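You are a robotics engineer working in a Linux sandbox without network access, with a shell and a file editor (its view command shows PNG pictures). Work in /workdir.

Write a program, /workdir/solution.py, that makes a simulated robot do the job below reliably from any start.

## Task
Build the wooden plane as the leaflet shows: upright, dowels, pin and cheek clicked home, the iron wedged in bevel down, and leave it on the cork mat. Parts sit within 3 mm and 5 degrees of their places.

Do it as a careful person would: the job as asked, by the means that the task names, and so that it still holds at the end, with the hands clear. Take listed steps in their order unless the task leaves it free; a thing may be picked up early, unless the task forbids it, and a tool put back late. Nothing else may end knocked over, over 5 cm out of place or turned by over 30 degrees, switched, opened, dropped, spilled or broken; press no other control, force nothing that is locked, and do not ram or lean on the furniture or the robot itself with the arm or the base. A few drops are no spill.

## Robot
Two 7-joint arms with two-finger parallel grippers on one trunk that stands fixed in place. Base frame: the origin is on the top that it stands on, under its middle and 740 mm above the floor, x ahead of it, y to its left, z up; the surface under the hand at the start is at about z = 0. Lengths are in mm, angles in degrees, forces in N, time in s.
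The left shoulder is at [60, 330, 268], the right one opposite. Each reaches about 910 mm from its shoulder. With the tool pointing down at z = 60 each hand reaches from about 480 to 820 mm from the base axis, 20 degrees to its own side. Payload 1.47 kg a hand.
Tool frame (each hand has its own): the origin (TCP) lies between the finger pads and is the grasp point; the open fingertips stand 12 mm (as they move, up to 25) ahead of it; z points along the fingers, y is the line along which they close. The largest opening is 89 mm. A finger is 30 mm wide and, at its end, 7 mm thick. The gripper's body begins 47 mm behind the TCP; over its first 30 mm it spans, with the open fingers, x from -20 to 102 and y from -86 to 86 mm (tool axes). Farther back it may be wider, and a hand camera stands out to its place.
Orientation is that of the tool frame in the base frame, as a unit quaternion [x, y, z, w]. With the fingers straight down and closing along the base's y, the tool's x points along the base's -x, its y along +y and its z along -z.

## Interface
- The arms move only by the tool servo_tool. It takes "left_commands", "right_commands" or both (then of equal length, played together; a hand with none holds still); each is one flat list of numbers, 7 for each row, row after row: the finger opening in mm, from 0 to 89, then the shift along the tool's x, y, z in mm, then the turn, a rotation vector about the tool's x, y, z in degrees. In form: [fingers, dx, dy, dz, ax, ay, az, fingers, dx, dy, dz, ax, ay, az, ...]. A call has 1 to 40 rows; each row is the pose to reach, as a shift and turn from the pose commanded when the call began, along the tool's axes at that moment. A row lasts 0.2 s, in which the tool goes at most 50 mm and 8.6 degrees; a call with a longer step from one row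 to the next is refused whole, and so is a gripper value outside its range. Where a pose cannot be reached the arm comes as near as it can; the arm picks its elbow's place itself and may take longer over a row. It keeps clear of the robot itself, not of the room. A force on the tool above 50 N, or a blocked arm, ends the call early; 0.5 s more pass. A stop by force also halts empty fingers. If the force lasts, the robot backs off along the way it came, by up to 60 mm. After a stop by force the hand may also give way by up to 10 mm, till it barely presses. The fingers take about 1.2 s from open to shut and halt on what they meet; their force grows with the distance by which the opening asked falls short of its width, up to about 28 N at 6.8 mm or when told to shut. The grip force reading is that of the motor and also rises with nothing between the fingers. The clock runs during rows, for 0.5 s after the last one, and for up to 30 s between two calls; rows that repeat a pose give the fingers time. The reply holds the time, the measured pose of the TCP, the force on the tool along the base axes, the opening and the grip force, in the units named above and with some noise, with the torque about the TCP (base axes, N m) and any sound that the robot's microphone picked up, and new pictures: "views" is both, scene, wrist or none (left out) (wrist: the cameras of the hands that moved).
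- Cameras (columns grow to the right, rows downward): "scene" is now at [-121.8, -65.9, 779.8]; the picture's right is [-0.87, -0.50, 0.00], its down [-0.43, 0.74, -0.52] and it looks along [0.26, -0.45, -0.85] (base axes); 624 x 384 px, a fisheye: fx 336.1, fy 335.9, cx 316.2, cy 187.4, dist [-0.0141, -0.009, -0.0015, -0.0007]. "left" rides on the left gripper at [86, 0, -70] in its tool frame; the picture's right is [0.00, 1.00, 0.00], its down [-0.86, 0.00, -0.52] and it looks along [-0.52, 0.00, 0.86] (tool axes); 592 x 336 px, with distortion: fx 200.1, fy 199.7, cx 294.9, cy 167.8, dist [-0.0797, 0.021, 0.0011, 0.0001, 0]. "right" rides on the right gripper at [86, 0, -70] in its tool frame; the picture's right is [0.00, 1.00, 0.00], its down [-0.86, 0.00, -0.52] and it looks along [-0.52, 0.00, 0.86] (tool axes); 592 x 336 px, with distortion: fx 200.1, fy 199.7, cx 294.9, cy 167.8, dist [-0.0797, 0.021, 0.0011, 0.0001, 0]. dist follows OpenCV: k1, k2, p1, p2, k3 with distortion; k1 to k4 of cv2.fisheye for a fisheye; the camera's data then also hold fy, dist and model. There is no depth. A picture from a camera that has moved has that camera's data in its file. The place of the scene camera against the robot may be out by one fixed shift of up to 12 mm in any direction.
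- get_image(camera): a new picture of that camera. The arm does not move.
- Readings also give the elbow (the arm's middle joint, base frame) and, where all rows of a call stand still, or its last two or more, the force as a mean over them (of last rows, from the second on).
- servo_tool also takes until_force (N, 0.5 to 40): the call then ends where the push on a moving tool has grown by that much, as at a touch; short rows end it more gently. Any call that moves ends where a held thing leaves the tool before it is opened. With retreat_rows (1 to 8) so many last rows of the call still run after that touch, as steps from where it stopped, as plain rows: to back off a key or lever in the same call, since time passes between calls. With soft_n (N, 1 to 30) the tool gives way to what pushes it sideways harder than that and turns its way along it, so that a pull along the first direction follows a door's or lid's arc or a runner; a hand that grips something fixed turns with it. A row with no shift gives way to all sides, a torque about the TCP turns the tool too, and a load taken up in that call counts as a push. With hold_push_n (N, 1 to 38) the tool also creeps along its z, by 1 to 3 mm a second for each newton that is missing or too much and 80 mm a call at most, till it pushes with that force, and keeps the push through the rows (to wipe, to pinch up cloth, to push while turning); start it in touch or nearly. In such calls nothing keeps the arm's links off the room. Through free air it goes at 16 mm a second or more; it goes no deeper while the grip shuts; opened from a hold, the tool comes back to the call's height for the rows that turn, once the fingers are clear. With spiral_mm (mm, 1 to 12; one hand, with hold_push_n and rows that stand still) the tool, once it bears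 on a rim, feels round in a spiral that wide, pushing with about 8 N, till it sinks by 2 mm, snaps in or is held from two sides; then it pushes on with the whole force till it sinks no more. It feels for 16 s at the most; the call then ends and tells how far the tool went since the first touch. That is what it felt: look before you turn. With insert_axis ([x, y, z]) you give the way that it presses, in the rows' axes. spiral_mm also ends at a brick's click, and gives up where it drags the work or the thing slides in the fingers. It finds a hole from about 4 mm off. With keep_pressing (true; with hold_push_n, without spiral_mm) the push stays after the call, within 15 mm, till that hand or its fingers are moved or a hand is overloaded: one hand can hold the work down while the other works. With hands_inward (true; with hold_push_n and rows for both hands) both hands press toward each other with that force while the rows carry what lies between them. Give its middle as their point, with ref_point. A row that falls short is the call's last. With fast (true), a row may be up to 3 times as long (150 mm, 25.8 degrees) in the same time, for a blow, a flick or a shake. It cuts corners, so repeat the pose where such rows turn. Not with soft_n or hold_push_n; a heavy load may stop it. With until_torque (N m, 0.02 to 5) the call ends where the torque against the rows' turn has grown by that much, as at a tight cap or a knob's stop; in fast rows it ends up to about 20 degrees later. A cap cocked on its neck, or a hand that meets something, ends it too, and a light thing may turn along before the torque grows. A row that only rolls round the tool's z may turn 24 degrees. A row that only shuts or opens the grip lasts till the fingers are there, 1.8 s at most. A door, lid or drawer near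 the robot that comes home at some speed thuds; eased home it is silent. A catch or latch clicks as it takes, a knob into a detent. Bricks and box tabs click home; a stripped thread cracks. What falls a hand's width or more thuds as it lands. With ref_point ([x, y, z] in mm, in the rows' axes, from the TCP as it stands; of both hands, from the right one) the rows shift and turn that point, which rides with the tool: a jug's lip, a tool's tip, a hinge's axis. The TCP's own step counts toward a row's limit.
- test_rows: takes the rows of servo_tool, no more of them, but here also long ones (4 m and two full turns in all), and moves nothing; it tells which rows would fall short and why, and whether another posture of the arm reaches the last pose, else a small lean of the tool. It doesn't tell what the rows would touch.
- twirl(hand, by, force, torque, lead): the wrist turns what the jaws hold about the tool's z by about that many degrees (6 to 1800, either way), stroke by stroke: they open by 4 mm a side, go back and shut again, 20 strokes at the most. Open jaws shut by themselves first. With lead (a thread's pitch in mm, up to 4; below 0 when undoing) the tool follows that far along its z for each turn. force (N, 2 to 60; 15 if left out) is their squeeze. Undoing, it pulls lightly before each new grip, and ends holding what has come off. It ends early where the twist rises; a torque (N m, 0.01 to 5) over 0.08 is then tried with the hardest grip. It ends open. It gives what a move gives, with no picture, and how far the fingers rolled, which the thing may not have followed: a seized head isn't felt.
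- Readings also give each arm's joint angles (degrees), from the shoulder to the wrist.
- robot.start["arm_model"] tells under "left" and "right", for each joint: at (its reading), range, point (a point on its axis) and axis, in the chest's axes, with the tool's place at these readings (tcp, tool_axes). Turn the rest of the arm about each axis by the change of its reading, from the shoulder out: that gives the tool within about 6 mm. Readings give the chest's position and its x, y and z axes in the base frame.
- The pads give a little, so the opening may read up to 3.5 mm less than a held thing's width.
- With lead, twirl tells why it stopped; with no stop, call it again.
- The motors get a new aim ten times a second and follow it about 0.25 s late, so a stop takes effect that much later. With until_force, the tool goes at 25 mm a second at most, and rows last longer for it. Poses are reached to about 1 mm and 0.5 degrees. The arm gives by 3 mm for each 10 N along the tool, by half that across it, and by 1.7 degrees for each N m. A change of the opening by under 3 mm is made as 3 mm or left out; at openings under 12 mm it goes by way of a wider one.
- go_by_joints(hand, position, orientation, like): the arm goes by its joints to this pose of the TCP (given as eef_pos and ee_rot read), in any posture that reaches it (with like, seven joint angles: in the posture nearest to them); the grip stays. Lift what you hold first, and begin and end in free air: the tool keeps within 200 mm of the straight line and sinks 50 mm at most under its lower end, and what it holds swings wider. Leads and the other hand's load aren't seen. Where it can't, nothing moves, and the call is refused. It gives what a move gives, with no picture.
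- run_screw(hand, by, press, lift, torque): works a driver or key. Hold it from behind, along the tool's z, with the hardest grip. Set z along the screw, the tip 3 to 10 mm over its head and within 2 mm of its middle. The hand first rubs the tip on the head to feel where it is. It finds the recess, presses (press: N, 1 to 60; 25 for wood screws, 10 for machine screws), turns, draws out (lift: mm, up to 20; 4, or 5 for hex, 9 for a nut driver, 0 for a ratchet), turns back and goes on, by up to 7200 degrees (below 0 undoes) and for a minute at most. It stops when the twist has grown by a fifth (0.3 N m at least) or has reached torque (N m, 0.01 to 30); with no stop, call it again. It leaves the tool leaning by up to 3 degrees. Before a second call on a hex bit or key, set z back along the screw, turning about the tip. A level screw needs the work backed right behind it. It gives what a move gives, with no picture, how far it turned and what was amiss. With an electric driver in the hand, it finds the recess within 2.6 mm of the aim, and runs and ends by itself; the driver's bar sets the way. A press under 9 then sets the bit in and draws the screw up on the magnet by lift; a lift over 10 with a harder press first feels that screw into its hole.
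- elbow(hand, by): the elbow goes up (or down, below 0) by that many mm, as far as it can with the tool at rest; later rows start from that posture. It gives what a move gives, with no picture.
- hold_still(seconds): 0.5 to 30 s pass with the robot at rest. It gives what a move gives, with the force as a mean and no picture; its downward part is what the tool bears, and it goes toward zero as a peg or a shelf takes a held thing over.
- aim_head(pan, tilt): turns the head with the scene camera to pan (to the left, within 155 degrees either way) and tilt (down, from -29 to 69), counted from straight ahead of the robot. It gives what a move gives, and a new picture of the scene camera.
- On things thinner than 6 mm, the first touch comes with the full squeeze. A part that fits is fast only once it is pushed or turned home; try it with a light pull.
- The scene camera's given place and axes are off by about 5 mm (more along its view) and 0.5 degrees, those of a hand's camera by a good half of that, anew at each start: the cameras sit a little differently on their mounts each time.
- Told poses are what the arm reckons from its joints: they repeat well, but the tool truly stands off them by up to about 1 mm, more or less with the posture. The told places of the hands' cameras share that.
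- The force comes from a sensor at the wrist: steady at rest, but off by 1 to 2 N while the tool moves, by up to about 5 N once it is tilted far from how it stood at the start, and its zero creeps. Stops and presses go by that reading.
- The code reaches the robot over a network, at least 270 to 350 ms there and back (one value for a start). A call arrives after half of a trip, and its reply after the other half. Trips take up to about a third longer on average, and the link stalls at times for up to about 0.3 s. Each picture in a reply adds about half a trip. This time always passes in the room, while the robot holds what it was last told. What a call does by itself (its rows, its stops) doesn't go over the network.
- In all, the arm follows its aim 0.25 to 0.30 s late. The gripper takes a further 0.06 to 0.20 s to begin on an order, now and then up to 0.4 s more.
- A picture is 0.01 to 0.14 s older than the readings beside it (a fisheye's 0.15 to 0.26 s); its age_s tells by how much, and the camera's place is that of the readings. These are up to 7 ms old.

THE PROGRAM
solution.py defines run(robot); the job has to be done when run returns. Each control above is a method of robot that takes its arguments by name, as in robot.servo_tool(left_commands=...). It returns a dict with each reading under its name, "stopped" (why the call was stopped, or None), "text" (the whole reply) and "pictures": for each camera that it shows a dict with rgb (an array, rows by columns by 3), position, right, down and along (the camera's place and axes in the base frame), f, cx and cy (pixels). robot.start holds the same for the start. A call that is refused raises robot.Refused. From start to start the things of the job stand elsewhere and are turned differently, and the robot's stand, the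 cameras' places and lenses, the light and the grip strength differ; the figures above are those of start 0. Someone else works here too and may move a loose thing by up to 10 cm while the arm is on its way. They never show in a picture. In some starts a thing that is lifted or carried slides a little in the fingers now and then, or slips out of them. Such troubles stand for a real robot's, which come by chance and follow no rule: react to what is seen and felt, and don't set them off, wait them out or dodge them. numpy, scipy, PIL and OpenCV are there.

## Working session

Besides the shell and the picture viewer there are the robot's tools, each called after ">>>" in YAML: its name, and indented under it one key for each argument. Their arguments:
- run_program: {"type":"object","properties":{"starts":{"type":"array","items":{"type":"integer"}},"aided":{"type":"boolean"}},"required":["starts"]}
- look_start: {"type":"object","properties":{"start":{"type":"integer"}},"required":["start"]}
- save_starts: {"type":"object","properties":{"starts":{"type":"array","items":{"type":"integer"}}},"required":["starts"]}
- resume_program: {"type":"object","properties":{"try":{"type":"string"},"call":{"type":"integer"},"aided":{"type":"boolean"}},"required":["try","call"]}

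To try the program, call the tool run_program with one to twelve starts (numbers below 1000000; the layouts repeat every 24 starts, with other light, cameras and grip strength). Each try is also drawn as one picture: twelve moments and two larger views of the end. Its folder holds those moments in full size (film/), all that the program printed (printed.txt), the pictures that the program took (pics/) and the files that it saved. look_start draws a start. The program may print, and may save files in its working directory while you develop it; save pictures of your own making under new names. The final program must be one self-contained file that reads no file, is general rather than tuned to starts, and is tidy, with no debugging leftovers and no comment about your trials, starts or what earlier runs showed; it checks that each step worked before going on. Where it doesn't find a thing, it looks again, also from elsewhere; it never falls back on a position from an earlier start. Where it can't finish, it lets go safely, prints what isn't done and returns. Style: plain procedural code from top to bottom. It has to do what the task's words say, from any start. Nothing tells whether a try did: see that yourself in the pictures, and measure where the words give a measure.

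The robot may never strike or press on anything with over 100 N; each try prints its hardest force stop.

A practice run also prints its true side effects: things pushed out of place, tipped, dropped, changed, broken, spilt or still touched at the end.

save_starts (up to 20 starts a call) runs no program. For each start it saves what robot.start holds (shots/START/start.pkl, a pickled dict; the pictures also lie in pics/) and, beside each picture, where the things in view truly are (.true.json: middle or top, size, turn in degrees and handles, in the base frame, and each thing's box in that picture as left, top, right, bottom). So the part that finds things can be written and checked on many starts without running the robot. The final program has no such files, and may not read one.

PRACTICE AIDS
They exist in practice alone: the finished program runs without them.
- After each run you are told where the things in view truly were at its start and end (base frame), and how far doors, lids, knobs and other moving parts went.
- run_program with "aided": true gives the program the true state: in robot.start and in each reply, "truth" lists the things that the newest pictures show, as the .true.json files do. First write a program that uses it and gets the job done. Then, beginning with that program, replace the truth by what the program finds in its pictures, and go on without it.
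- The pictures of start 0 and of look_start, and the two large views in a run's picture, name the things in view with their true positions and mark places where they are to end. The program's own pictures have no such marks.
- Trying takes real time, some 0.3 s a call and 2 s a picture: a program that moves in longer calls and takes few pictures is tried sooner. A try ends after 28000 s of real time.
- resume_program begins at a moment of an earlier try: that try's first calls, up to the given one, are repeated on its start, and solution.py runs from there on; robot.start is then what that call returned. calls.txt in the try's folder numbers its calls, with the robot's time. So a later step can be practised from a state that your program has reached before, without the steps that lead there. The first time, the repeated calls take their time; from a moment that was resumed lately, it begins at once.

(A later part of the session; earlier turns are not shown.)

```bash
cd /workdir; ls; ls src dev; wc -l src/*.py dev/hook.py; cat src/10_base.py
```

```text
dev
lay.py
pics
runs
shots
solution.py
src
src_old
src_v2
start0
dev:
build.sh
cam.py
hook.py
kin.py
lib0.py
mont.py
off.py
pm.py
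sum.py

src:
10_base.py
20_cam.py
30_holes.py
40_outline.py
50_find.py
60_steps.py
  357 src/10_base.py
   95 src/20_cam.py
   93 src/30_holes.py
   99 src/40_outline.py
  177 src/50_find.py
  274 src/60_steps.py
   90 dev/hook.py
 1185 total
"""Builds the wooden plane with the right arm and its hand camera.

Lengths are in mm, angles in degrees, forces in N; poses are 4 x 4 matrices.
A wooden part's frame has x toward the toe, y up from the sole and z across the plane,
from the cherry cheek toward the walnut one, with z = 0 on the face that the part lies on.
The frames of the iron and the wedge lie in the middle of their undersides, with x toward the thin end.
The upright body's frame lies in the middle of its sole, with x toward the toe and z up.
"""
import itertools

import cv2
import numpy as np
from scipy.optimize import least_squares
from scipy.spatial import ConvexHull
from scipy.spatial.transform import Rotation

COLUMN = np.array([60.0, -330.0])
SHOULDER = np.array([60.0, -330.0, 268.0])
WRIST = np.array([0.0, 0.0, -247.0])
WALL_Y = -730.0
LEAFLET_HALF, LEAFLET_DEPTH, LEAFLET_HEIGHT = 210.0, 96.5, 265.0
MAT_TOP, REST_TOP = 4.0, 16.0
HOLES = np.array([[76, 30], [54, 14], [-26, 16], [-72, 24], [6.9, 35]], float)
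SLOTS = [68, 34, -34, -68, 0]
HEEL_END = [(-67, 52), (-87, 44), (-95, 24), (-95, 0)]
TOE_END = [(95, 0), (95, 30), (89, 45), (73, 52)]
WOOD = {
    "cherry": {"outline": HEEL_END + TOE_END, "thick": 9, "seat": 0, "holes": [0, 1, 2, 3, 4]},
    "heel": {"outline": HEEL_END + [(20, 0), (-32, 52)], "thick": 40, "seat": 9, "holes": [2, 3]},
    "toe": {"outline": TOE_END + [(51, 52), (28, 3), (28, 0)], "thick": 40, "seat": 9, "holes": [0, 1]},
    "walnut": {"outline": HEEL_END + TOE_END, "thick": 9, "seat": 49, "holes": [0, 1, 2, 3, 4]},
}
# ln(red / green) and ln(green / blue), counted from those of the blue table.
TINTS = {"cherry": (0.63, 0.60), "walnut": (0.48, 0.41), "heel": (0.40, 0.49), "toe": (0.40, 0.49),
         "block": (0.305, 0.465), "dowel": (0.245, 0.36), "pin": (0.40, 0.90), "iron": (0.18, 0.17),
         "leaflet": (0.18, 0.17), "cork": (0.46, 0.66)}

state = {}


class Setback(Exception):
    """What spoilt one try at a step."""


# ---------------------------------------------------------------- geometry

def shift(x, y, z):
    pose = np.eye(4)
    pose[:3, 3] = x, y, z
    return pose


def turn(x=0.0, y=0.0, z=0.0):
    """The turn by this rotation vector."""
    pose = np.eye(4)
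    pose[:3, :3] = cv2.Rodrigues(np.radians(np.array([x, y, z], float)))[0]
    return pose


def flat(x, y, z, yaw):
    return shift(x, y, z) @ turn(z=yaw)


def down(yaw=0.0, lean=0.0):
    """Fingers down with the camera looking toward yaw; a positive lean tips them that way."""
    return turn(z=yaw) @ turn(y=180.0 - lean)


def polar(bearing, radius, height, yaw=0.0, lean=0.0):
    """A tool pose counted from the arm's column; at yaw 0 the camera looks toward the column."""
    return flat(*COLUMN, height, bearing) @ shift(radius, 0, 0) @ down(180 + yaw, lean)


def inverse(pose):
    return np.linalg.inv(pose)


def apply(pose, points):
    return np.asarray(points, float) @ pose[:3, :3].T + pose[:3, 3]


def rotation_vector(pose):
    return Rotation.from_matrix(pose[:3, :3]).as_rotvec(degrees=True)


def yaw_of(pose):
    return float(np.degrees(np.arctan2(pose[1, 0], pose[0, 0])))


def wrap(angle):
    return (angle + 180.0) % 360.0 - 180.0


def apart(first, second):
    """The distance and the angle between two poses."""
    return (float(np.linalg.norm(first[:3, 3] - second[:3, 3])),
            float(np.linalg.norm(rotation_vector(inverse(first) @ second))))


def raised(pose, height):
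    return shift(0, 0, height) @ pose


def unit(vector):
    return np.asarray(vector, float) / np.linalg.norm(vector)


def prism(outline, low, high):
    return np.array([(x, y, z) for z in (low, high) for x, y in outline], float)


def rectangle(half_x, half_y):
    return [(-half_x, -half_y), (half_x, -half_y), (half_x, half_y), (-half_x, half_y)]


def ring(radius, count):
    angles = np.linspace(0, 2 * np.pi, count, endpoint=False)
    return radius * np.c_[np.cos(angles), np.sin(angles)]


def tip_ahead(width):
    """How far the fingertips stand ahead of the TCP at this opening."""
    return float(np.sqrt(55.0 ** 2 - (width / 2 - 9.0) ** 2) - 30.5)


# ---------------------------------------------------------------- the arm's model

def joint_chain(angles):
    """The tool's pose, and a point and the axis of each joint, at these joint angles."""
    model = state["model"]
    carried, points, axes = shift(*state["chest"]), [], []
    for point, axis, reading, angle in zip(model["point"], model["axis"], model["at"], angles):
        point, axis = np.array(point), unit(axis)
        points.append(apply(carried, point))
        axes.append(carried[:3, :3] @ axis)
        carried = carried @ shift(*point) @ turn(*(axis * (angle - reading))) @ shift(*-point)
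    tool = shift(*model["tcp"])
    tool[:3, :3] = Rotation.from_matrix(np.array(model["tool_axes"]).T).as_matrix()
    return carried @ tool, np.array(points), np.array(axes)


def solve_joints(pose, swivel):
    """Joint angles for a pose with the third joint at swivel, or None."""
    wrist = apply(pose, WRIST)[:2] - COLUMN
    angles = np.array([np.degrees(np.arctan2(wrist[1], wrist[0])), -20, 0, 145, 0, 55, 0], float)
    tool, _, axes = joint_chain(angles)
    angles[6] = rotation_vector(pose @ inverse(tool)) @ axes[6]
    for _ in range(80):
        angles[2] += np.clip(swivel - angles[2], -6, 6)
        tool, points, axes = joint_chain(angles)
        error = np.r_[pose[:3, 3] - tool[:3, 3], 200 * np.radians(rotation_vector(pose @ inverse(tool)))]
        if np.linalg.norm(error) < 0.2 and abs(angles[2] - swivel) < 1e-6:
            return np.r_[wrap(angles[:3]), angles[3], wrap(angles[4:])]
        jacobian = np.vstack([np.cross(axes, tool[:3, 3] - points).T, 200 * axes.T])
        jacobian[:, 2] = 0
        step = np.degrees(jacobian.T @ np.linalg.solve(jacobian @ jacobian.T + 25 * np.eye(6), error))
        angles += step * min(1.0, 15 / (np.abs(step).max() + 1e-9))
    return None


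def posture_for(poses):
    """The strain of the posture that stays farthest off the joints' ends at these poses, and its first angles."""
    low = np.array([-165, -70, -165, 20, -120, 12, -155])
    high = np.array([165, 70, 165, 174, 120, 150, 155])
    best, least = None, np.inf
    for swivel in (0, 35, -35, 70, -70):
        strain, solutions = 0.04 * abs(swivel), []
        for pose in poses:
            angles = solve_joints(pose, swivel) if strain < least else None
            if angles is None:
                strain = np.inf
                break
            over = np.maximum(low - angles, 0) + np.maximum(angles - high, 0)
            strain += over @ [1, 0.2, 1, 1, 0.2, 0.2, 0.5] + 0.003 * abs(angles[6]) + 5 * max(angles[3] - 180, 0)
            solutions.append(angles)
        if strain < least:
            best, least = solutions[0], strain
    return least, best


def hand_corners(opening):
    """Points in the tool's frame that span the fingers, the camera and the wrist."""
    finger, knuckle = opening / 2 + 8, opening / 2 + 42
    corners = [(x, y, z) for x in (-18, 18) for y, z in ((finger, tip_ahead(opening)), (knuckle, -47), (knuckle, -77))]
    corners += [(x, 33, z) for x in (-33, 33) for z in (-150, -295)]
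    corners += [(102, 25, -47), (105, 25, -100), (47, 0, -295), (-47, 0, -295)]
    return np.array([(x, side * y, z) for x, y, z in corners for side in (-1, 1)])


def room_at(points):
    """How far the nearest of the points stays from the wall, the column and the leaflet."""
    room = np.minimum(points[:, 1] - WALL_Y, np.linalg.norm(points[:, :2] - COLUMN, axis=1) - 45)
    if "leaflet" in state["at"]:
        x, y, z = apply(inverse(state["at"]["leaflet"]), points).T
        room = np.minimum(room, np.max([z * LEAFLET_DEPTH / LEAFLET_HEIGHT - y, np.abs(x) - LEAFLET_HALF,
                                        z - LEAFLET_HEIGHT], axis=0))
    return float(room.min())


def awkwardness(pose, opening):
    """How near a tool pose brings the arm to its joints' ends, to its own column and to the room."""
    off_column = np.linalg.norm(apply(pose, hand_corners(89))[:, :2] - COLUMN, axis=1).min()
    return (posture_for([pose])[0] + 2 * max(10 - room_at(apply(pose, hand_corners(opening))), 0)
            + 2 * max(72 - off_column, 0))


def grip_costs(grips, places, opening):
    """For each grip, a tool pose in a part's frame, how awkward it is with the part at these places."""
    return np.array([0.3 * rank + sum(awkwardness(place @ grip, opening) for place in places)
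                     for rank, grip in enumerate(grips)])


def between(start, end, step=30.0, step_turn=6.0):
    """Evenly spaced poses on the straight way from start to end."""
    distance, angle = apart(start, end)
    count = int(max(1, np.ceil(distance / step), np.ceil(angle / step_turn)))
    change = inverse(start) @ end
    return [start @ shift(*(change[:3, 3] * k / count)) @ turn(*(rotation_vector(change) * k / count))
            for k in range(1, count + 1)]


def curve(start, end, lift, outward, level):
    """Poses on a curve round the arm's column; its middle is lifted, bowed outward and levelled as told."""
    ends = []
    for pose in (start, end):
        x, y = pose[:2, 3] - COLUMN
        bearing, yaw = np.degrees(np.arctan2(y, x)), np.degrees(np.arctan2(-pose[0, 1], pose[1, 1]))
        tilt = rotation_vector(inverse(down(yaw)) @ pose)
        ends.append(np.array([bearing, np.hypot(x, y), pose[2, 3], wrap(yaw - bearing - 180), *tilt]))
    poses = []
    for along in np.linspace(0, 1, 25):
        bearing, radius, height, yaw, *tilt = ends[0] + (ends[1] - ends[0]) * along
        bow = min(1.0, 1.3 * np.sin(np.pi * along))
        poses.append(polar(bearing, radius + outward * bow, height + lift * bow, yaw)
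                     @ turn(*(np.array(tilt) * (1 - level * bow))))
    return poses


def way(start, end):
    """Rows from one hover to another that keep the hand and its load clear, and the arm from folding up."""
    corners = np.vstack([hand_corners(state["opening"])] + ([state["held"]["corners"]] if state["held"] else []))

    def trouble(bows):
        cost = 0.1 * bows[0] + 0.1 * abs(bows[1]) + 5 * bows[2]
        for pose in curve(start, end, *bows):
            points = apply(pose, corners)
            cost += 3 * max(15 - room_at(points), 0) + max(state["clear height"] - points[:, 2].min(), 0)
            cost += max(230 - np.linalg.norm(apply(pose, WRIST) - SHOULDER), 0)
        return cost

    poses = [start]
    for pose in curve(start, end, *min(itertools.product((0, 40, 90), (0, -30, 30), (0, 1)), key=trouble)):
        distance, angle = apart(poses[-1], pose)
        if distance > 15 or angle > 3:
            poses += between(poses[-1], pose, 40, 8)
    return poses[1:] + between(poses[-1], end)


# ---------------------------------------------------------------- moving

def measured(reply, hand="right"):
    pose = shift(*reply[hand + "_eef_pos"])
    pose[:3, :3] = Rotation.from_quat(reply[hand + "_ee_rot"]).as_matrix()
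    return pose


def take_in(reply):
    state["tool"] = state["aim"] = measured(reply)
    state["width"], state["force"] = reply["right_width"], np.array(reply["right_wrist_force"])
    state["heard"] += str(reply.get("heard") or "")
    return reply


def rows_for(poses, start, opening):
    rows = []
    for pose in poses:
        change = inverse(start) @ pose
        rows += [opening, *change[:3, 3], *rotation_vector(change)]
    return [float(value) for value in rows]


def follow(poses, rest=1, **options):
    """Plays the poses as rows, repeats the last one rest times, and tells why it stopped early, if it did."""
    poses = list(poses) + [poses[-1]] * rest
    while True:
        start, part, poses = state["aim"], poses[:40], poses[40:]
        rows = rows_for(part, start, state["opening"])
        stopped = take_in(state["robot"].servo_tool(right_commands=rows, **options))["stopped"] or ""
        if "row's line" in stopped:
            line = [pose for a, b in zip([start] + part, part) for pose in between(a, b, 0.25)]
            state["aim"] = min(line, key=lambda pose: np.linalg.norm(pose[:3, 3] - state["tool"][:3, 3]))
        elif not stopped:
            state["aim"] = part[-1]
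        if state["held"] and ("left the tool" in stopped or state["width"] < state["held"]["width"] - 4):
            state["dropped"], state["held"] = state["tool"] @ inverse(state["held"]["grip"]), None
            log("   DROPPED", state["dropped"][:3, 3])
            raise Setback("the part slipped out of the fingers")
        if stopped or not poses:
            return stopped


def glide(poses):
    """Follows poses through free air and tells whether the last one was reached."""
    for _ in range(2):
        stopped = follow(poses)
        distance, angle = apart(poses[-1], state["tool"])
        if not stopped and distance < 2 and angle < 2:
            return True
        state["aim"] = state["tool"]
        if stopped or distance > 15:
            break
        poses = between(state["aim"], poses[-1])
    return False


def move(pose, step=30.0):
    if not glide(between(state["aim"], pose, step)):
        raise Setback("the hand was kept from a pose")


def feel(pose, force, step=3.0):
    """Goes straight toward a pose and tells whether the push grew by force on the way."""
    return bool(follow(between(state["aim"], pose, step, step), rest=2, until_force=force))


def set_fingers(opening):
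    state["opening"] = opening
    follow([state["aim"]], rest=2)


def reach_of(*poses):
    """Whether the arm reaches the poses "now", only "in another posture", or "not at all"."""
    text = state["robot"].test_rows(right_commands=rows_for(poses, state["aim"], state["opening"]))["text"]
    return "now" if "fall short" not in text else "not at all" if "no clear posture" in text else "in another posture"


def take_posture(pose, *later):
    """Goes by the joints to a pose, in a posture that suits the later poses too; tells whether it got there."""
    like = posture_for([pose, *later])[1]
    if like is not None:
        try:
            take_in(state["robot"].go_by_joints(
                hand="right", position=[float(v) for v in pose[:3, 3]],
                orientation=[float(v) for v in Rotation.from_matrix(pose[:3, :3]).as_quat()],
                like=[float(v) for v in like]))
        except state["robot"].Refused:
            pass
    return apart(pose, state["tool"])[0] < 60 and glide(between(state["aim"], pose))


def travel(pose, *later):
    """Goes from one hover to another; tells whether it got there with the later poses in reach."""
    if glide(way(state["aim"], pose)):
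        reach = reach_of(*later) if later else "now"
        if reach != "in another posture":
            return reach == "now"
    return take_posture(pose, *later) and (not later or reach_of(*later) == "now")
```

```bash
cd /workdir; cat src/20_cam.py src/30_holes.py
```

```text
# ---------------------------------------------------------------- the hand camera

def look():
    """A new picture of the hand camera, taken at rest."""
    told = state["robot"].get_image(camera="right")["pictures"]["right"]
    pose = shift(*told["position"])
    pose[:3, :3] = np.array([told["right"], told["down"], told["along"]], float).T
    return develop({"rgb": np.asarray(told["rgb"], np.float32), "told": pose, "tool": state["tool"],
                    "lens": np.array([told["f"], told["fy"], told["cx"], told["cy"]], float),
                    "dist": np.array(told["dist"], float), "width": state["width"]})


def develop(picture):
    """Adds the tint of each pixel, and a mask of the pixels that the hand itself does not cover."""
    logs = np.log(cv2.GaussianBlur(picture["rgb"], (0, 0), 0.7) + 4)
    tint = np.dstack([logs[..., 0] - logs[..., 1], logs[..., 1] - logs[..., 2]])
    if "blue" not in state:
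        bluest = np.median(tint[tint.sum(-1) < np.percentile(tint.sum(-1), 15)], 0)
        state["blue"] = np.median(tint[np.linalg.norm(tint - bluest, axis=-1) < 0.1], 0)
    picture["tint"] = tint - state["blue"]
    picture["clear"] = np.pad(np.ones(np.array(tint.shape[:2]) - 4, np.float32), 2)
    picture["clear"][int(project(picture, apply(picture["tool"], [38, 0, -52]))[1]) - 2:] = 0
    half, tip = picture["width"] / 2, tip_ahead(picture["width"])
    profiles = [[(half - 1, tip + 1), (half + 8, tip + 1), (half - 1, tip - 45), (half + 16, tip - 45)],
                [(half - 1, tip - 40), (half + 22, tip - 36), (min(half, 20) - 1, -52), (half + 36, -52)]]
    for profile, side in itertools.product(profiles, (-1, 1)):
        picture = masked(picture, [(x, side * y, z) for x in (-17, 18) for y, z in profile])
    return picture


def masked(picture, corners):
    """The picture with a convex solid, given in the tool's frame, taken out of its clear pixels."""
    hull = cv2.convexHull(project(picture, apply(picture["tool"], corners)).astype(np.int32))
    clear = cv2.fillConvexPoly(picture["clear"].copy(), hull, 0)
    return {**picture, "clear": cv2.polylines(clear, [hull], True, 0, 4)}


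def camera_pose(picture, mount=None):
    mount = state["mount"] if mount is None else mount
    return picture["told"] @ shift(*mount[:3]) @ turn(*mount[3:])


def project(picture, points, mount=None):
    """The pixels of points in the base frame; those outside the lens' field land far off."""
    local = apply(inverse(camera_pose(picture, mount)), points)
    depth = np.maximum(local[..., 2], 1e-3)
    x, y = np.clip(local[..., 0] / depth, -3, 3), np.clip(local[..., 1] / depth, -3, 3)
    k1, k2, p1, p2, k3 = picture["dist"]
    r2 = x * x + y * y
    radial = 1 + k1 * r2 + k2 * r2 ** 2 + k3 * r2 ** 3
    fx, fy, cx, cy = picture["lens"]
    return np.stack([fx * (x * radial + 2 * p1 * x * y + p2 * (r2 + 2 * x * x)) + cx,
                     fy * (y * radial + p1 * (r2 + 2 * y * y) + 2 * p2 * x * y) + cy], -1)


def sample(image, pixels):
    """The image's values at pixels of any shape; 0 outside of it."""
    pixels = np.asarray(pixels, np.float32)
    grid = pixels.reshape(-1, pixels.shape[-2], 2)
    values = cv2.remap(image, grid[..., 0], grid[..., 1], cv2.INTER_LINEAR)
    return values.reshape(pixels.shape[:-1] + image.shape[2:])


def plane_grid(pose, half_x, half_y, step):
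    """Points of a regular grid in the x-y plane of a pose, with y along the rows."""
    x, y = np.meshgrid(np.arange(-half_x, half_x + 1e-6, step), np.arange(-half_y, half_y + 1e-6, step))
    return apply(pose, np.stack([x, y, np.zeros_like(x)], -1))


def likeness(picture, name):
    """For each pixel, from 0 to 1, how much its tint is that of the named thing."""
    if name == "wedge":
        return np.clip((picture["tint"][..., 0] - 0.85) / 0.15, 0, 1).astype(np.float32)
    if name in ("body", "upright"):
        return np.max([likeness(picture, part) for part in ("cherry", "heel", "walnut")], axis=0)
    tint = np.array(state["tints"][name], np.float32)
    spread = 0.05 + 0.09 * np.linalg.norm(tint)
    return np.exp(-(np.linalg.norm(picture["tint"] - tint, axis=-1) / spread) ** 4 / 2).astype(np.float32)


def share(picture, name, points):
    """How much of the points is in view, and how much of that has the named thing's tint."""
    pixels = project(picture, points)
    clear = sample(picture["clear"], pixels)
    return float(clear.mean()), float((sample(likeness(picture, name), pixels) * clear).sum() / (clear.sum() + 1e-6))


def inner_points(outline, height, inset=3.0):
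    """Points spread over the inside of an outline."""
    outline = np.array(outline, np.float32)
    (x0, y0), (x1, y1) = outline.min(0), outline.max(0)
    return np.array([(x, y, height) for x in np.arange(x0, x1, 3.0) for y in np.arange(y0, y1, 3.0)
                     if cv2.pointPolygonTest(outline, (float(x), float(y)), True) >= inset])


# ---------------------------------------------------------------- parts with holes

def hole_centre(picture, pose, radius):
    """The middle of a dark hole near the origin of pose, in that pose's x-y plane, or None."""
    red = np.ascontiguousarray(picture["rgb"][..., 0])
    pixel = np.linalg.norm(pose[:3, 3] - picture["told"][:3, 3]) / picture["lens"][0]
    rim = radius + 1.2 + 1.2 * pixel
    local = plane_grid(np.eye(4), rim + 2, rim + 2, 0.4)
    distance = np.linalg.norm(local, axis=-1)
    for _ in range(6):
        patch = sample(red, project(picture, apply(pose, local)))
        ring = patch[(distance > rim) & (distance < rim + 2)]
        light, dark = np.median(ring), np.percentile(patch[distance < radius], 15)
        if dark > 0.6 * light - 2:
            return None
        weight = np.clip((0.75 * light + 0.25 * dark - patch) / (0.5 * (light - dark)), 0, 1) * (distance < rim)
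        miss = (local * weight[..., None]).sum((0, 1)) / weight.sum()
        pose = pose @ shift(*miss)
    seen = np.sqrt(weight.sum() * 0.16 / np.pi)
    if abs(seen - radius) > 0.9 + 0.3 * pixel or np.percentile(ring, 4) < 0.55 * light or np.linalg.norm(miss) > 0.2:
        return None
    return pose[:3, 3]


def holes_at(picture, height, near, reach):
    """All holes in wood that the picture shows at this height, within reach of near."""
    grid = plane_grid(shift(near[0], near[1], height), reach, reach, 1.0)
    view = sample(picture["rgb"], project(picture, grid))
    red = cv2.GaussianBlur(view[..., 0], (0, 0), 1.0)
    distance = np.hypot(*np.mgrid[-9:10, -9:10])
    ring = cv2.erode(red, ((distance > 7.4) & (distance < 8.6)).astype(np.uint8))
    darkness = (cv2.GaussianBlur(red, (0, 0), 1.5) + 2) / (ring + 1e-3)
    warm = cv2.blur(view[..., 0], (17, 17)) > 1.15 * cv2.blur(view[..., 2], (17, 17))
    lowest = (darkness == cv2.erode(darkness, np.ones((9, 9), np.uint8))) & (darkness < 0.75) & warm
    holes = []
    for point in grid[lowest]:
        centre = hole_centre(picture, shift(*point), 4.5)
        if centre is not None and all(np.linalg.norm(centre - other) > 4 for other in holes):
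            holes.append(centre)
    return np.array(holes).reshape(-1, 3)


def align(model, seen, height):
    """The flat pose that best lays the model's points on the seen ones."""
    model, seen = model[:, 0] + 1j * model[:, 1], seen[:, 0] + 1j * seen[:, 1]
    spin = np.vdot(model - model.mean(), seen - seen.mean())
    origin = seen.mean() - model.mean() * spin / abs(spin)
    return flat(origin.real, origin.imag, height, np.degrees(np.angle(spin)))


def hole_patterns(holes, pattern, slack):
    """Flat poses that lay the pattern on the holes, each with its (pattern index, hole) pairs."""
    found = {}
    for (i, j), (a, b) in itertools.product(itertools.combinations(range(len(pattern)), 2),
                                            itertools.permutations(range(len(holes)), 2)):
        if abs(np.linalg.norm(pattern[i] - pattern[j]) - np.linalg.norm(holes[a] - holes[b])) > 2 * slack:
            continue
        pose = align(pattern[[i, j]], holes[[a, b]], 0)
        gaps = np.linalg.norm(apply(pose, np.c_[pattern, np.zeros(len(pattern))])[:, None, :2] - holes[:, :2], axis=-1)
        pairs = tuple((k, int(gaps[k].argmin())) for k in range(len(pattern)) if gaps[k].min() < 1.5 * slack)
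        if len(pairs) >= 2:
            found[pairs] = align(pattern[[k for k, _ in pairs]], holes[[h for _, h in pairs]], 0)
    return [(pose, [(k, holes[h]) for k, h in pairs]) for pairs, pose in found.items()]


def find_wood(picture, name, near, reach, foot, slack=1.2):
    """A wooden part lying at height foot: its pose and the holes seen of it, or None."""
    part = WOOD[name]
    holes = holes_at(picture, foot + part["thick"], near, reach)
    face = inner_points(part["outline"], part["thick"])
    best, best_score = None, 0.0
    for pose, pairs in hole_patterns(holes, HOLES[part["holes"]], slack):
        if len(pairs) >= min(3, len(part["holes"])):
            in_view, alike = share(picture, name, apply(raised(pose, foot), face))
            score = alike + 0.05 * len(pairs)
            if in_view > 0.5 and alike > (0.3 if len(pairs) > 3 else 0.6) and score > best_score:
                best, best_score = (raised(pose, foot), pairs), score
    return best


def fit_mount(sightings, pose):
    """Fits the camera's mount to the cherry cheek's holes as (picture, hole, pixel); gives the miss in pixels."""
    def misses(values):
        part = flat(values[6], values[7], pose[2, 3], values[8])
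        gaps = [project(picture, apply(part, [*HOLES[hole], 9]), values[:6]) - pixel
                for picture, hole, pixel in sightings]
        return np.r_[np.concatenate(gaps), 0.2 * values[:6] / [4, 4, 4, 0.4, 0.4, 0.4]]

    fit = least_squares(misses, np.r_[state["mount"], pose[:2, 3], yaw_of(pose)], loss="soft_l1", f_scale=0.4)
    state["mount"] = fit.x[:6]
    return float(np.sqrt(np.mean(fit.fun[:-6] ** 2)))
```

```bash
cd /workdir; cat src/40_outline.py src/50_find.py
```

```text
# ---------------------------------------------------------------- things by their outlines

def silhouette(picture, corners, pose):
    """Points along the outline that a convex solid shows, and their outward directions in the picture."""
    local = apply(inverse(camera_pose(picture)) @ pose, corners)
    rays = local[:, :2] / np.maximum(local[:, 2:], 1.0)
    hull = corners[cv2.convexHull(rays.astype(np.float32), returnPoints=False)[:, 0]]
    points, ahead = [], []
    for start, end in zip(hull, np.roll(hull, -1, 0)):
        count = int(np.ceil(np.linalg.norm(end - start) / 2.5))
        points += [start + (end - start) * (k + 0.5) / count for k in range(count)]
        ahead += [unit(end - start)] * count
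    points = np.array(points)
    along = project(picture, apply(pose, points + ahead)) - project(picture, apply(pose, points))
    along /= np.linalg.norm(along, axis=1, keepdims=True) + 1e-9
    return points, np.c_[along[:, 1], -along[:, 0]]


def hidden(points, eye, corners):
    """Which of the points a convex solid hides from the eye."""
    planes = ConvexHull(corners).equations
    slope = (points - eye) @ planes[:, :3].T + 1e-9
    crossing = -(planes[:, :3] @ eye + planes[:, 3] + 0.3) / slope
    return np.where(slope < 0, crossing, 0).max(1) < np.where(slope > 0, crossing, 1).min(1).clip(max=1)


def edges_near(picture, alike, pixels, normals, reach):
    """Where along each normal the thing's tint ends, in pixels, whether it clearly does, and whether it is in view."""
    steps = np.arange(-reach - 4, reach + 4.1, 0.5)
    lines = pixels[:, None] + steps[:, None] * normals[:, None]
    tint, colour = sample(alike, lines), sample(picture["rgb"], lines)
    places = np.arange(8, len(steps) - 8)
    fall = tint[:, places[:, None] - [3, 4, 5, 6]].mean(2) - tint[:, places[:, None] + [3, 4, 5, 6]].mean(2)
    best = places[(fall - 0.01 * np.abs(steps[places])).argmax(1)]
    rows, window = np.arange(len(pixels))[:, None], best[:, None] + np.arange(-4, 5)
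    slope = np.square(colour[rows, window + 1] - colour[rows, window - 1]).sum(2) ** 2 + 1e-6
    clear = sample(picture["clear"], lines)[rows, window].min(1) > 0.9
    return (slope * steps[window]).sum(1) / slope.sum(1), clear & (fall.max(1) > 0.5), clear


def slid(values):
    return flat(values[0], values[1], 0, values[2])


def fit_outline(picture, solids, pose, moved=slid, count=3):
    """Moves a pose till its solids, as (name, corners), lie on what is seen; also gives the share that fits."""
    alike = {name: likeness(picture, name) for name, _ in solids}
    for reach in (7, 4, 2, 2):
        found, in_view, eye = [], 0, apply(inverse(pose), picture["told"][:3, 3])
        for name, corners in solids:
            points, normals = silhouette(picture, corners, pose)
            shown = ~np.any([hidden(points, eye, other) for _, other in solids], axis=0)
            pixels = project(picture, apply(pose, points))
            offsets, good, clear = edges_near(picture, alike[name], pixels, normals, reach)
            found.append(np.c_[points, normals, (pixels * normals).sum(1) + offsets][good & shown])
            in_view += np.sum(clear & shown)
        found = np.vstack(found)
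        if len(found) < 10:
            return pose, 0.0

        def misses(values):
            pixels = project(picture, apply(pose @ moved(values), found[:, :3]))
            return np.r_[(pixels * found[:, 3:5]).sum(1) - found[:, 5], 0.05 * values]

        fit = least_squares(misses, np.zeros(count), loss="cauchy", f_scale=reach / 4)
        pose = pose @ moved(fit.x)
    return pose, float(np.sum(np.abs(fit.fun[:-count]) < 1) / in_view)


def middle_of(outline):
    return np.r_[(np.min(outline, 0) + np.max(outline, 0)) / 2, 0.0]


def places_for(picture, name, outline, height, near, reach, count=2):
    """The flat poses, at height 0, in which an outline at that height best covers its tint, as (score, pose)."""
    step, middle = 3.0, middle_of(outline)
    outline = np.c_[outline, np.zeros(len(outline))] - middle
    size = int(np.linalg.norm(outline, axis=1).max() / step) + 4
    grid = plane_grid(shift(near[0], near[1], height), reach + size * step, reach + size * step, step)
    pixels = project(picture, grid)
    view = sample(picture["clear"], pixels) * (2 * sample(likeness(picture, name), pixels) - 1)
    yaws, scores = np.arange(-180, 180, 4.0), []
    for yaw in yaws:
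        inside = np.zeros((2 * size + 1, 2 * size + 1), np.uint8)
        corners = apply(turn(z=yaw), outline)[:, :2] / step + size
        cv2.fillConvexPoly(inside, np.round(corners * 16).astype(np.int32), 1, shift=4)
        rim = cv2.dilate(inside, np.ones((7, 7), np.uint8)) - inside
        scores.append(cv2.matchTemplate(view, (inside / inside.sum() - 0.5 * rim / rim.sum()).astype(np.float32),
                                        cv2.TM_CCORR))
    scores, places = np.array(scores), []
    for _ in range(count):
        k, row, column = np.unravel_index(scores.argmax(), scores.shape)
        if scores[k, row, column] > 0.3:
            places.append((float(scores[k, row, column]),
                           flat(*grid[row + size, column + size, :2], 0, yaws[k]) @ shift(*-middle)))
        scores[np.abs(wrap(yaws - yaws[k])) < 25, max(row - 8, 0):row + 9, max(column - 8, 0):column + 9] = -1
    return places


# ---------------------------------------------------------------- finding things

STAND = shift(0, 29, 0) @ turn(x=90)
BED = shift(20, 0, 0) @ turn(y=45)
BLADES = {
    "iron": np.array([(x, y, z) for y in (-19, 19) for x, z in ((-62, 0), (-62, 4), (62, 4), (55, 0))], float),
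    "wedge": np.array([(x, y, z) for y in (-19, 19) for x, z in ((-45, 0), (-45, 19), (45, 2), (45, 0))], float),
}


def wood_solid(name, foot=0.0):
    return name, prism(WOOD[name]["outline"], foot, foot + WOOD[name]["thick"])


def shape_of(name):
    """A thing's solids, and the outline that it shows from above with that outline's height."""
    if name in WOOD:
        return [wood_solid(name)], WOOD[name]["outline"], WOOD[name]["thick"]
    if name == "block":
        return [(name, prism(rectangle(82, 22), 0, 24))], rectangle(82, 22), 24
    if name in BLADES:
        return [(name, BLADES[name])], rectangle(BLADES[name][:, 0].max(), 19), BLADES[name][:, 2].mean() * 2
    if name == "upright":
        return [(tint, apply(STAND, corners)) for tint, corners in state["built"]], rectangle(95, 29), 40
    top = max(corners[:, 2].max() for tint, corners in state["built"] if tint in WOOD)
    return state["built"], WOOD["cherry"]["outline"], (9 + top) / 2


def foot_of(name, pose):
    """The height that a thing lies at in this place."""
    if name in BLADES:
        return REST_TOP
    middle = apply(inverse(state["at"]["mat"]) @ pose, middle_of(shape_of(name)[1]))
    return MAT_TOP if np.abs(middle[:2]).max() < 125 else 0.0


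def laid(name, pose):
    return raised(pose, foot_of(name, pose) - pose[2, 3])


def stamp_darkness(picture, pose):
    """How dark the marks are near the iron's end at -x, where the butt bears the maker's name."""
    patch = sample(picture["rgb"][..., 1].copy(), project(picture, plane_grid(pose @ shift(-51, 0, 4), 8, 13, 0.5)))
    lines = patch.mean(0)
    return float(1 - lines.min() / np.median(lines))


def on_holes(picture, pose, holes):
    """A pose shifted so that its empty holes, as points in its frame, lie on those that are seen."""
    places = [pose @ shift(*hole) for hole in holes]
    misses = [seen - place[:3, 3] for place in places if (seen := hole_centre(picture, place, 4.5)) is not None]
    log("   hole misses", np.array(misses)[:, :2].ravel() if misses else None)
    return shift(*np.median(misses, 0)) @ pose if misses else pose


def spot(picture, name, guess):
    """The exact pose of a thing that lies near a guess, or None."""
    solids, outline, top = shape_of(name)
    near = apply(guess, middle_of(outline))
    if state["held"]:
        picture = masked(picture, state["held"]["corners"])
    if name in WOOD:
        found = find_wood(picture, name, near, 130, guess[2, 3])
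        return found and found[0]
    starts = [guess] + [laid(name, pose) for _, pose in places_for(picture, name, outline, guess[2, 3] + top, near, 120)]
    pose, fitting = max((fit_outline(picture, solids, start) for start in starts), key=lambda fit: fit[1])
    log("   spot", name, pose[:3, 3], "%.2f share %.2f" % (yaw_of(pose), fitting))
    if fitting < (0.6 if name in BLADES else 0.35):
        return None
    other_way = pose @ turn(z=180)
    if name == "iron" and stamp_darkness(picture, other_way) > stamp_darkness(picture, pose):
        return fit_outline(picture, solids, other_way)[0]
    if name == "block":
        empty = [(slot, 0, 24) for number, slot in enumerate(SLOTS) if number not in state["in block"]]
        return on_holes(picture, other_way if apart(pose, guess)[1] > 90 else pose, empty)
    if name == "body":
        return on_holes(picture, pose, [(*hole, 9) for hole in HOLES[len(solids) - 1:]])
    return pose


def survey(bearings):
    """Takes pictures of the table from points round the arm's column."""
    state["survey"] = []
    for bearing in bearings:
        travel(polar(bearing, 250 if abs(bearing) > 30 else 210, 240, 0, -10))
        state["survey"].append(look())


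def guesses_for(name):
    """The likeliest places of a thing in the survey's pictures."""
    _, outline, top = shape_of(name)
    places, guesses = [], []
    for picture in state["survey"]:
        places += places_for(picture, name, outline, top + (REST_TOP if name in BLADES else 2), picture["tool"][:2, 3], 220)
    for _, pose in sorted(places, key=lambda place: -place[0]):
        middle = apply(pose, [middle_of(outline)])
        is_new = all(np.linalg.norm(middle - apply(other, middle_of(outline))) > 40 for other in guesses)
        if is_new and room_at(middle) > 15 and np.linalg.norm(middle[0, :2] - COLUMN) < 480:
            guesses.append(laid(name, pose))
    return guesses[:3]


def hover_over(pose, grips, target, height):
    """Brings the hand over the easiest grip that the arm reaches, and gives that grip, or None."""
    places = [pose] if target is None else [pose, target]
    costs = grip_costs(grips, places, 68) if len(grips) > 1 else [0.0]
    log("   costs", np.array(costs))
    for rank in np.argsort(costs)[:16]:
        grip, hover = grips[rank], raised(pose @ grips[rank], height)
        if (costs[rank] < 150 and room_at(apply(hover, hand_corners(state["opening"]))) > 3
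                and all(reach_of(place @ grip) != "not at all" for place in places) and travel(hover, pose @ grip)):
            return grip
    return None


def locate(name, grips, target=None, height=100.0):
    """Finds a thing and hovers over it; gives its pose and a grip that also suits the target."""
    guesses = [state["at"][name]] if name in state["at"] else guesses_for(name)
    for bearings in ((80, 45, 0, -45, -85), (-100, -65, -25, 25, 65), None):
        for guess in guesses:
            for _ in range(4):
                grip = hover_over(guess, grips, target, height)
                pose = None if grip is None else spot(look(), name, guess)
                if pose is None:
                    break
                log("   found", name, pose[:3, 3], "%.2f" % yaw_of(pose), truth_of(name, pose))
                distance, angle = apart(pose, guess)
                guess = state["at"][name] = laid(name, pose)
                if distance < 12 and angle < 8 and abs(guess[2, 3] - pose[2, 3]) < 0.1:
                    return pose, grip
        if bearings:
            survey(bearings)
            guesses = guesses_for(name)
    raise Setback(f"the {name} was not found within reach")


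def find_surroundings():
    """Finds the leaflet's foot and the mat."""
    board = [(x, y + back, z) for x in (-LEAFLET_HALF, LEAFLET_HALF) for back in (0, 2)
             for y, z in ((0, 0), (LEAFLET_DEPTH, LEAFLET_HEIGHT))]
    for bearing in (0, 20, -20):
        travel(polar(bearing, 205, 270, 0, -15))
        picture = look()
        feet = places_for(picture, "leaflet", rectangle(LEAFLET_HALF, 5), 0, COLUMN + [320, 0], 180, 1)
        mats = places_for(picture, "cork", rectangle(125, 125), MAT_TOP, COLUMN + [105, 0], 120, 1)
        if feet and mats:
            foot, mat = feet[0][1], mats[0][1]
            foot = foot @ turn(z=0 if foot[0, 1] > 0 else 180) @ shift(0, -5, 0)
            state["at"]["leaflet"] = fit_outline(picture, [("leaflet", np.array(board))], foot)[0]
            mat = mat @ turn(z=-90 * round(yaw_of(mat) / 90))
            state["at"]["mat"] = fit_outline(picture, [("cork", prism(rectangle(128, 123), 0, MAT_TOP))], mat)[0]
            return
    raise Setback("the leaflet and the mat were not found")


def calibrate():
    """Finds how the camera sits on its mount, from views of the cherry cheek's holes from five sides."""
    for _ in range(3):
        sightings, views, cheek = [], 0, None
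        for x, y, z, yaw, lean in ((205, 0, 230, 180, 0), (200, -20, 110, -90, 0), (200, 70, 200, -90, 25),
                                   (200, -70, 200, 90, 25), (200, 20, 110, 90, 0)):
            travel(shift(COLUMN[0] + x, COLUMN[1] + y, z) @ down(yaw, lean))
            picture = look()
            found = find_wood(picture, "cherry", state["at"]["mat"][:2, 3], 220, MAT_TOP, 2.5)
            if found:
                cheek, views = found[0], views + 1
                sightings += [(picture, hole, project(picture, point)) for hole, point in found[1]]
        if views >= 3:
            miss = fit_mount(sightings, cheek)
            log("   mount", views, miss, state["mount"])
            if miss < 0.45:
                state["at"]["cherry"] = cheek
                return
            state["mount"] = np.zeros(6)
    raise Setback("the cherry cheek was not seen well enough to check the camera on it")
```

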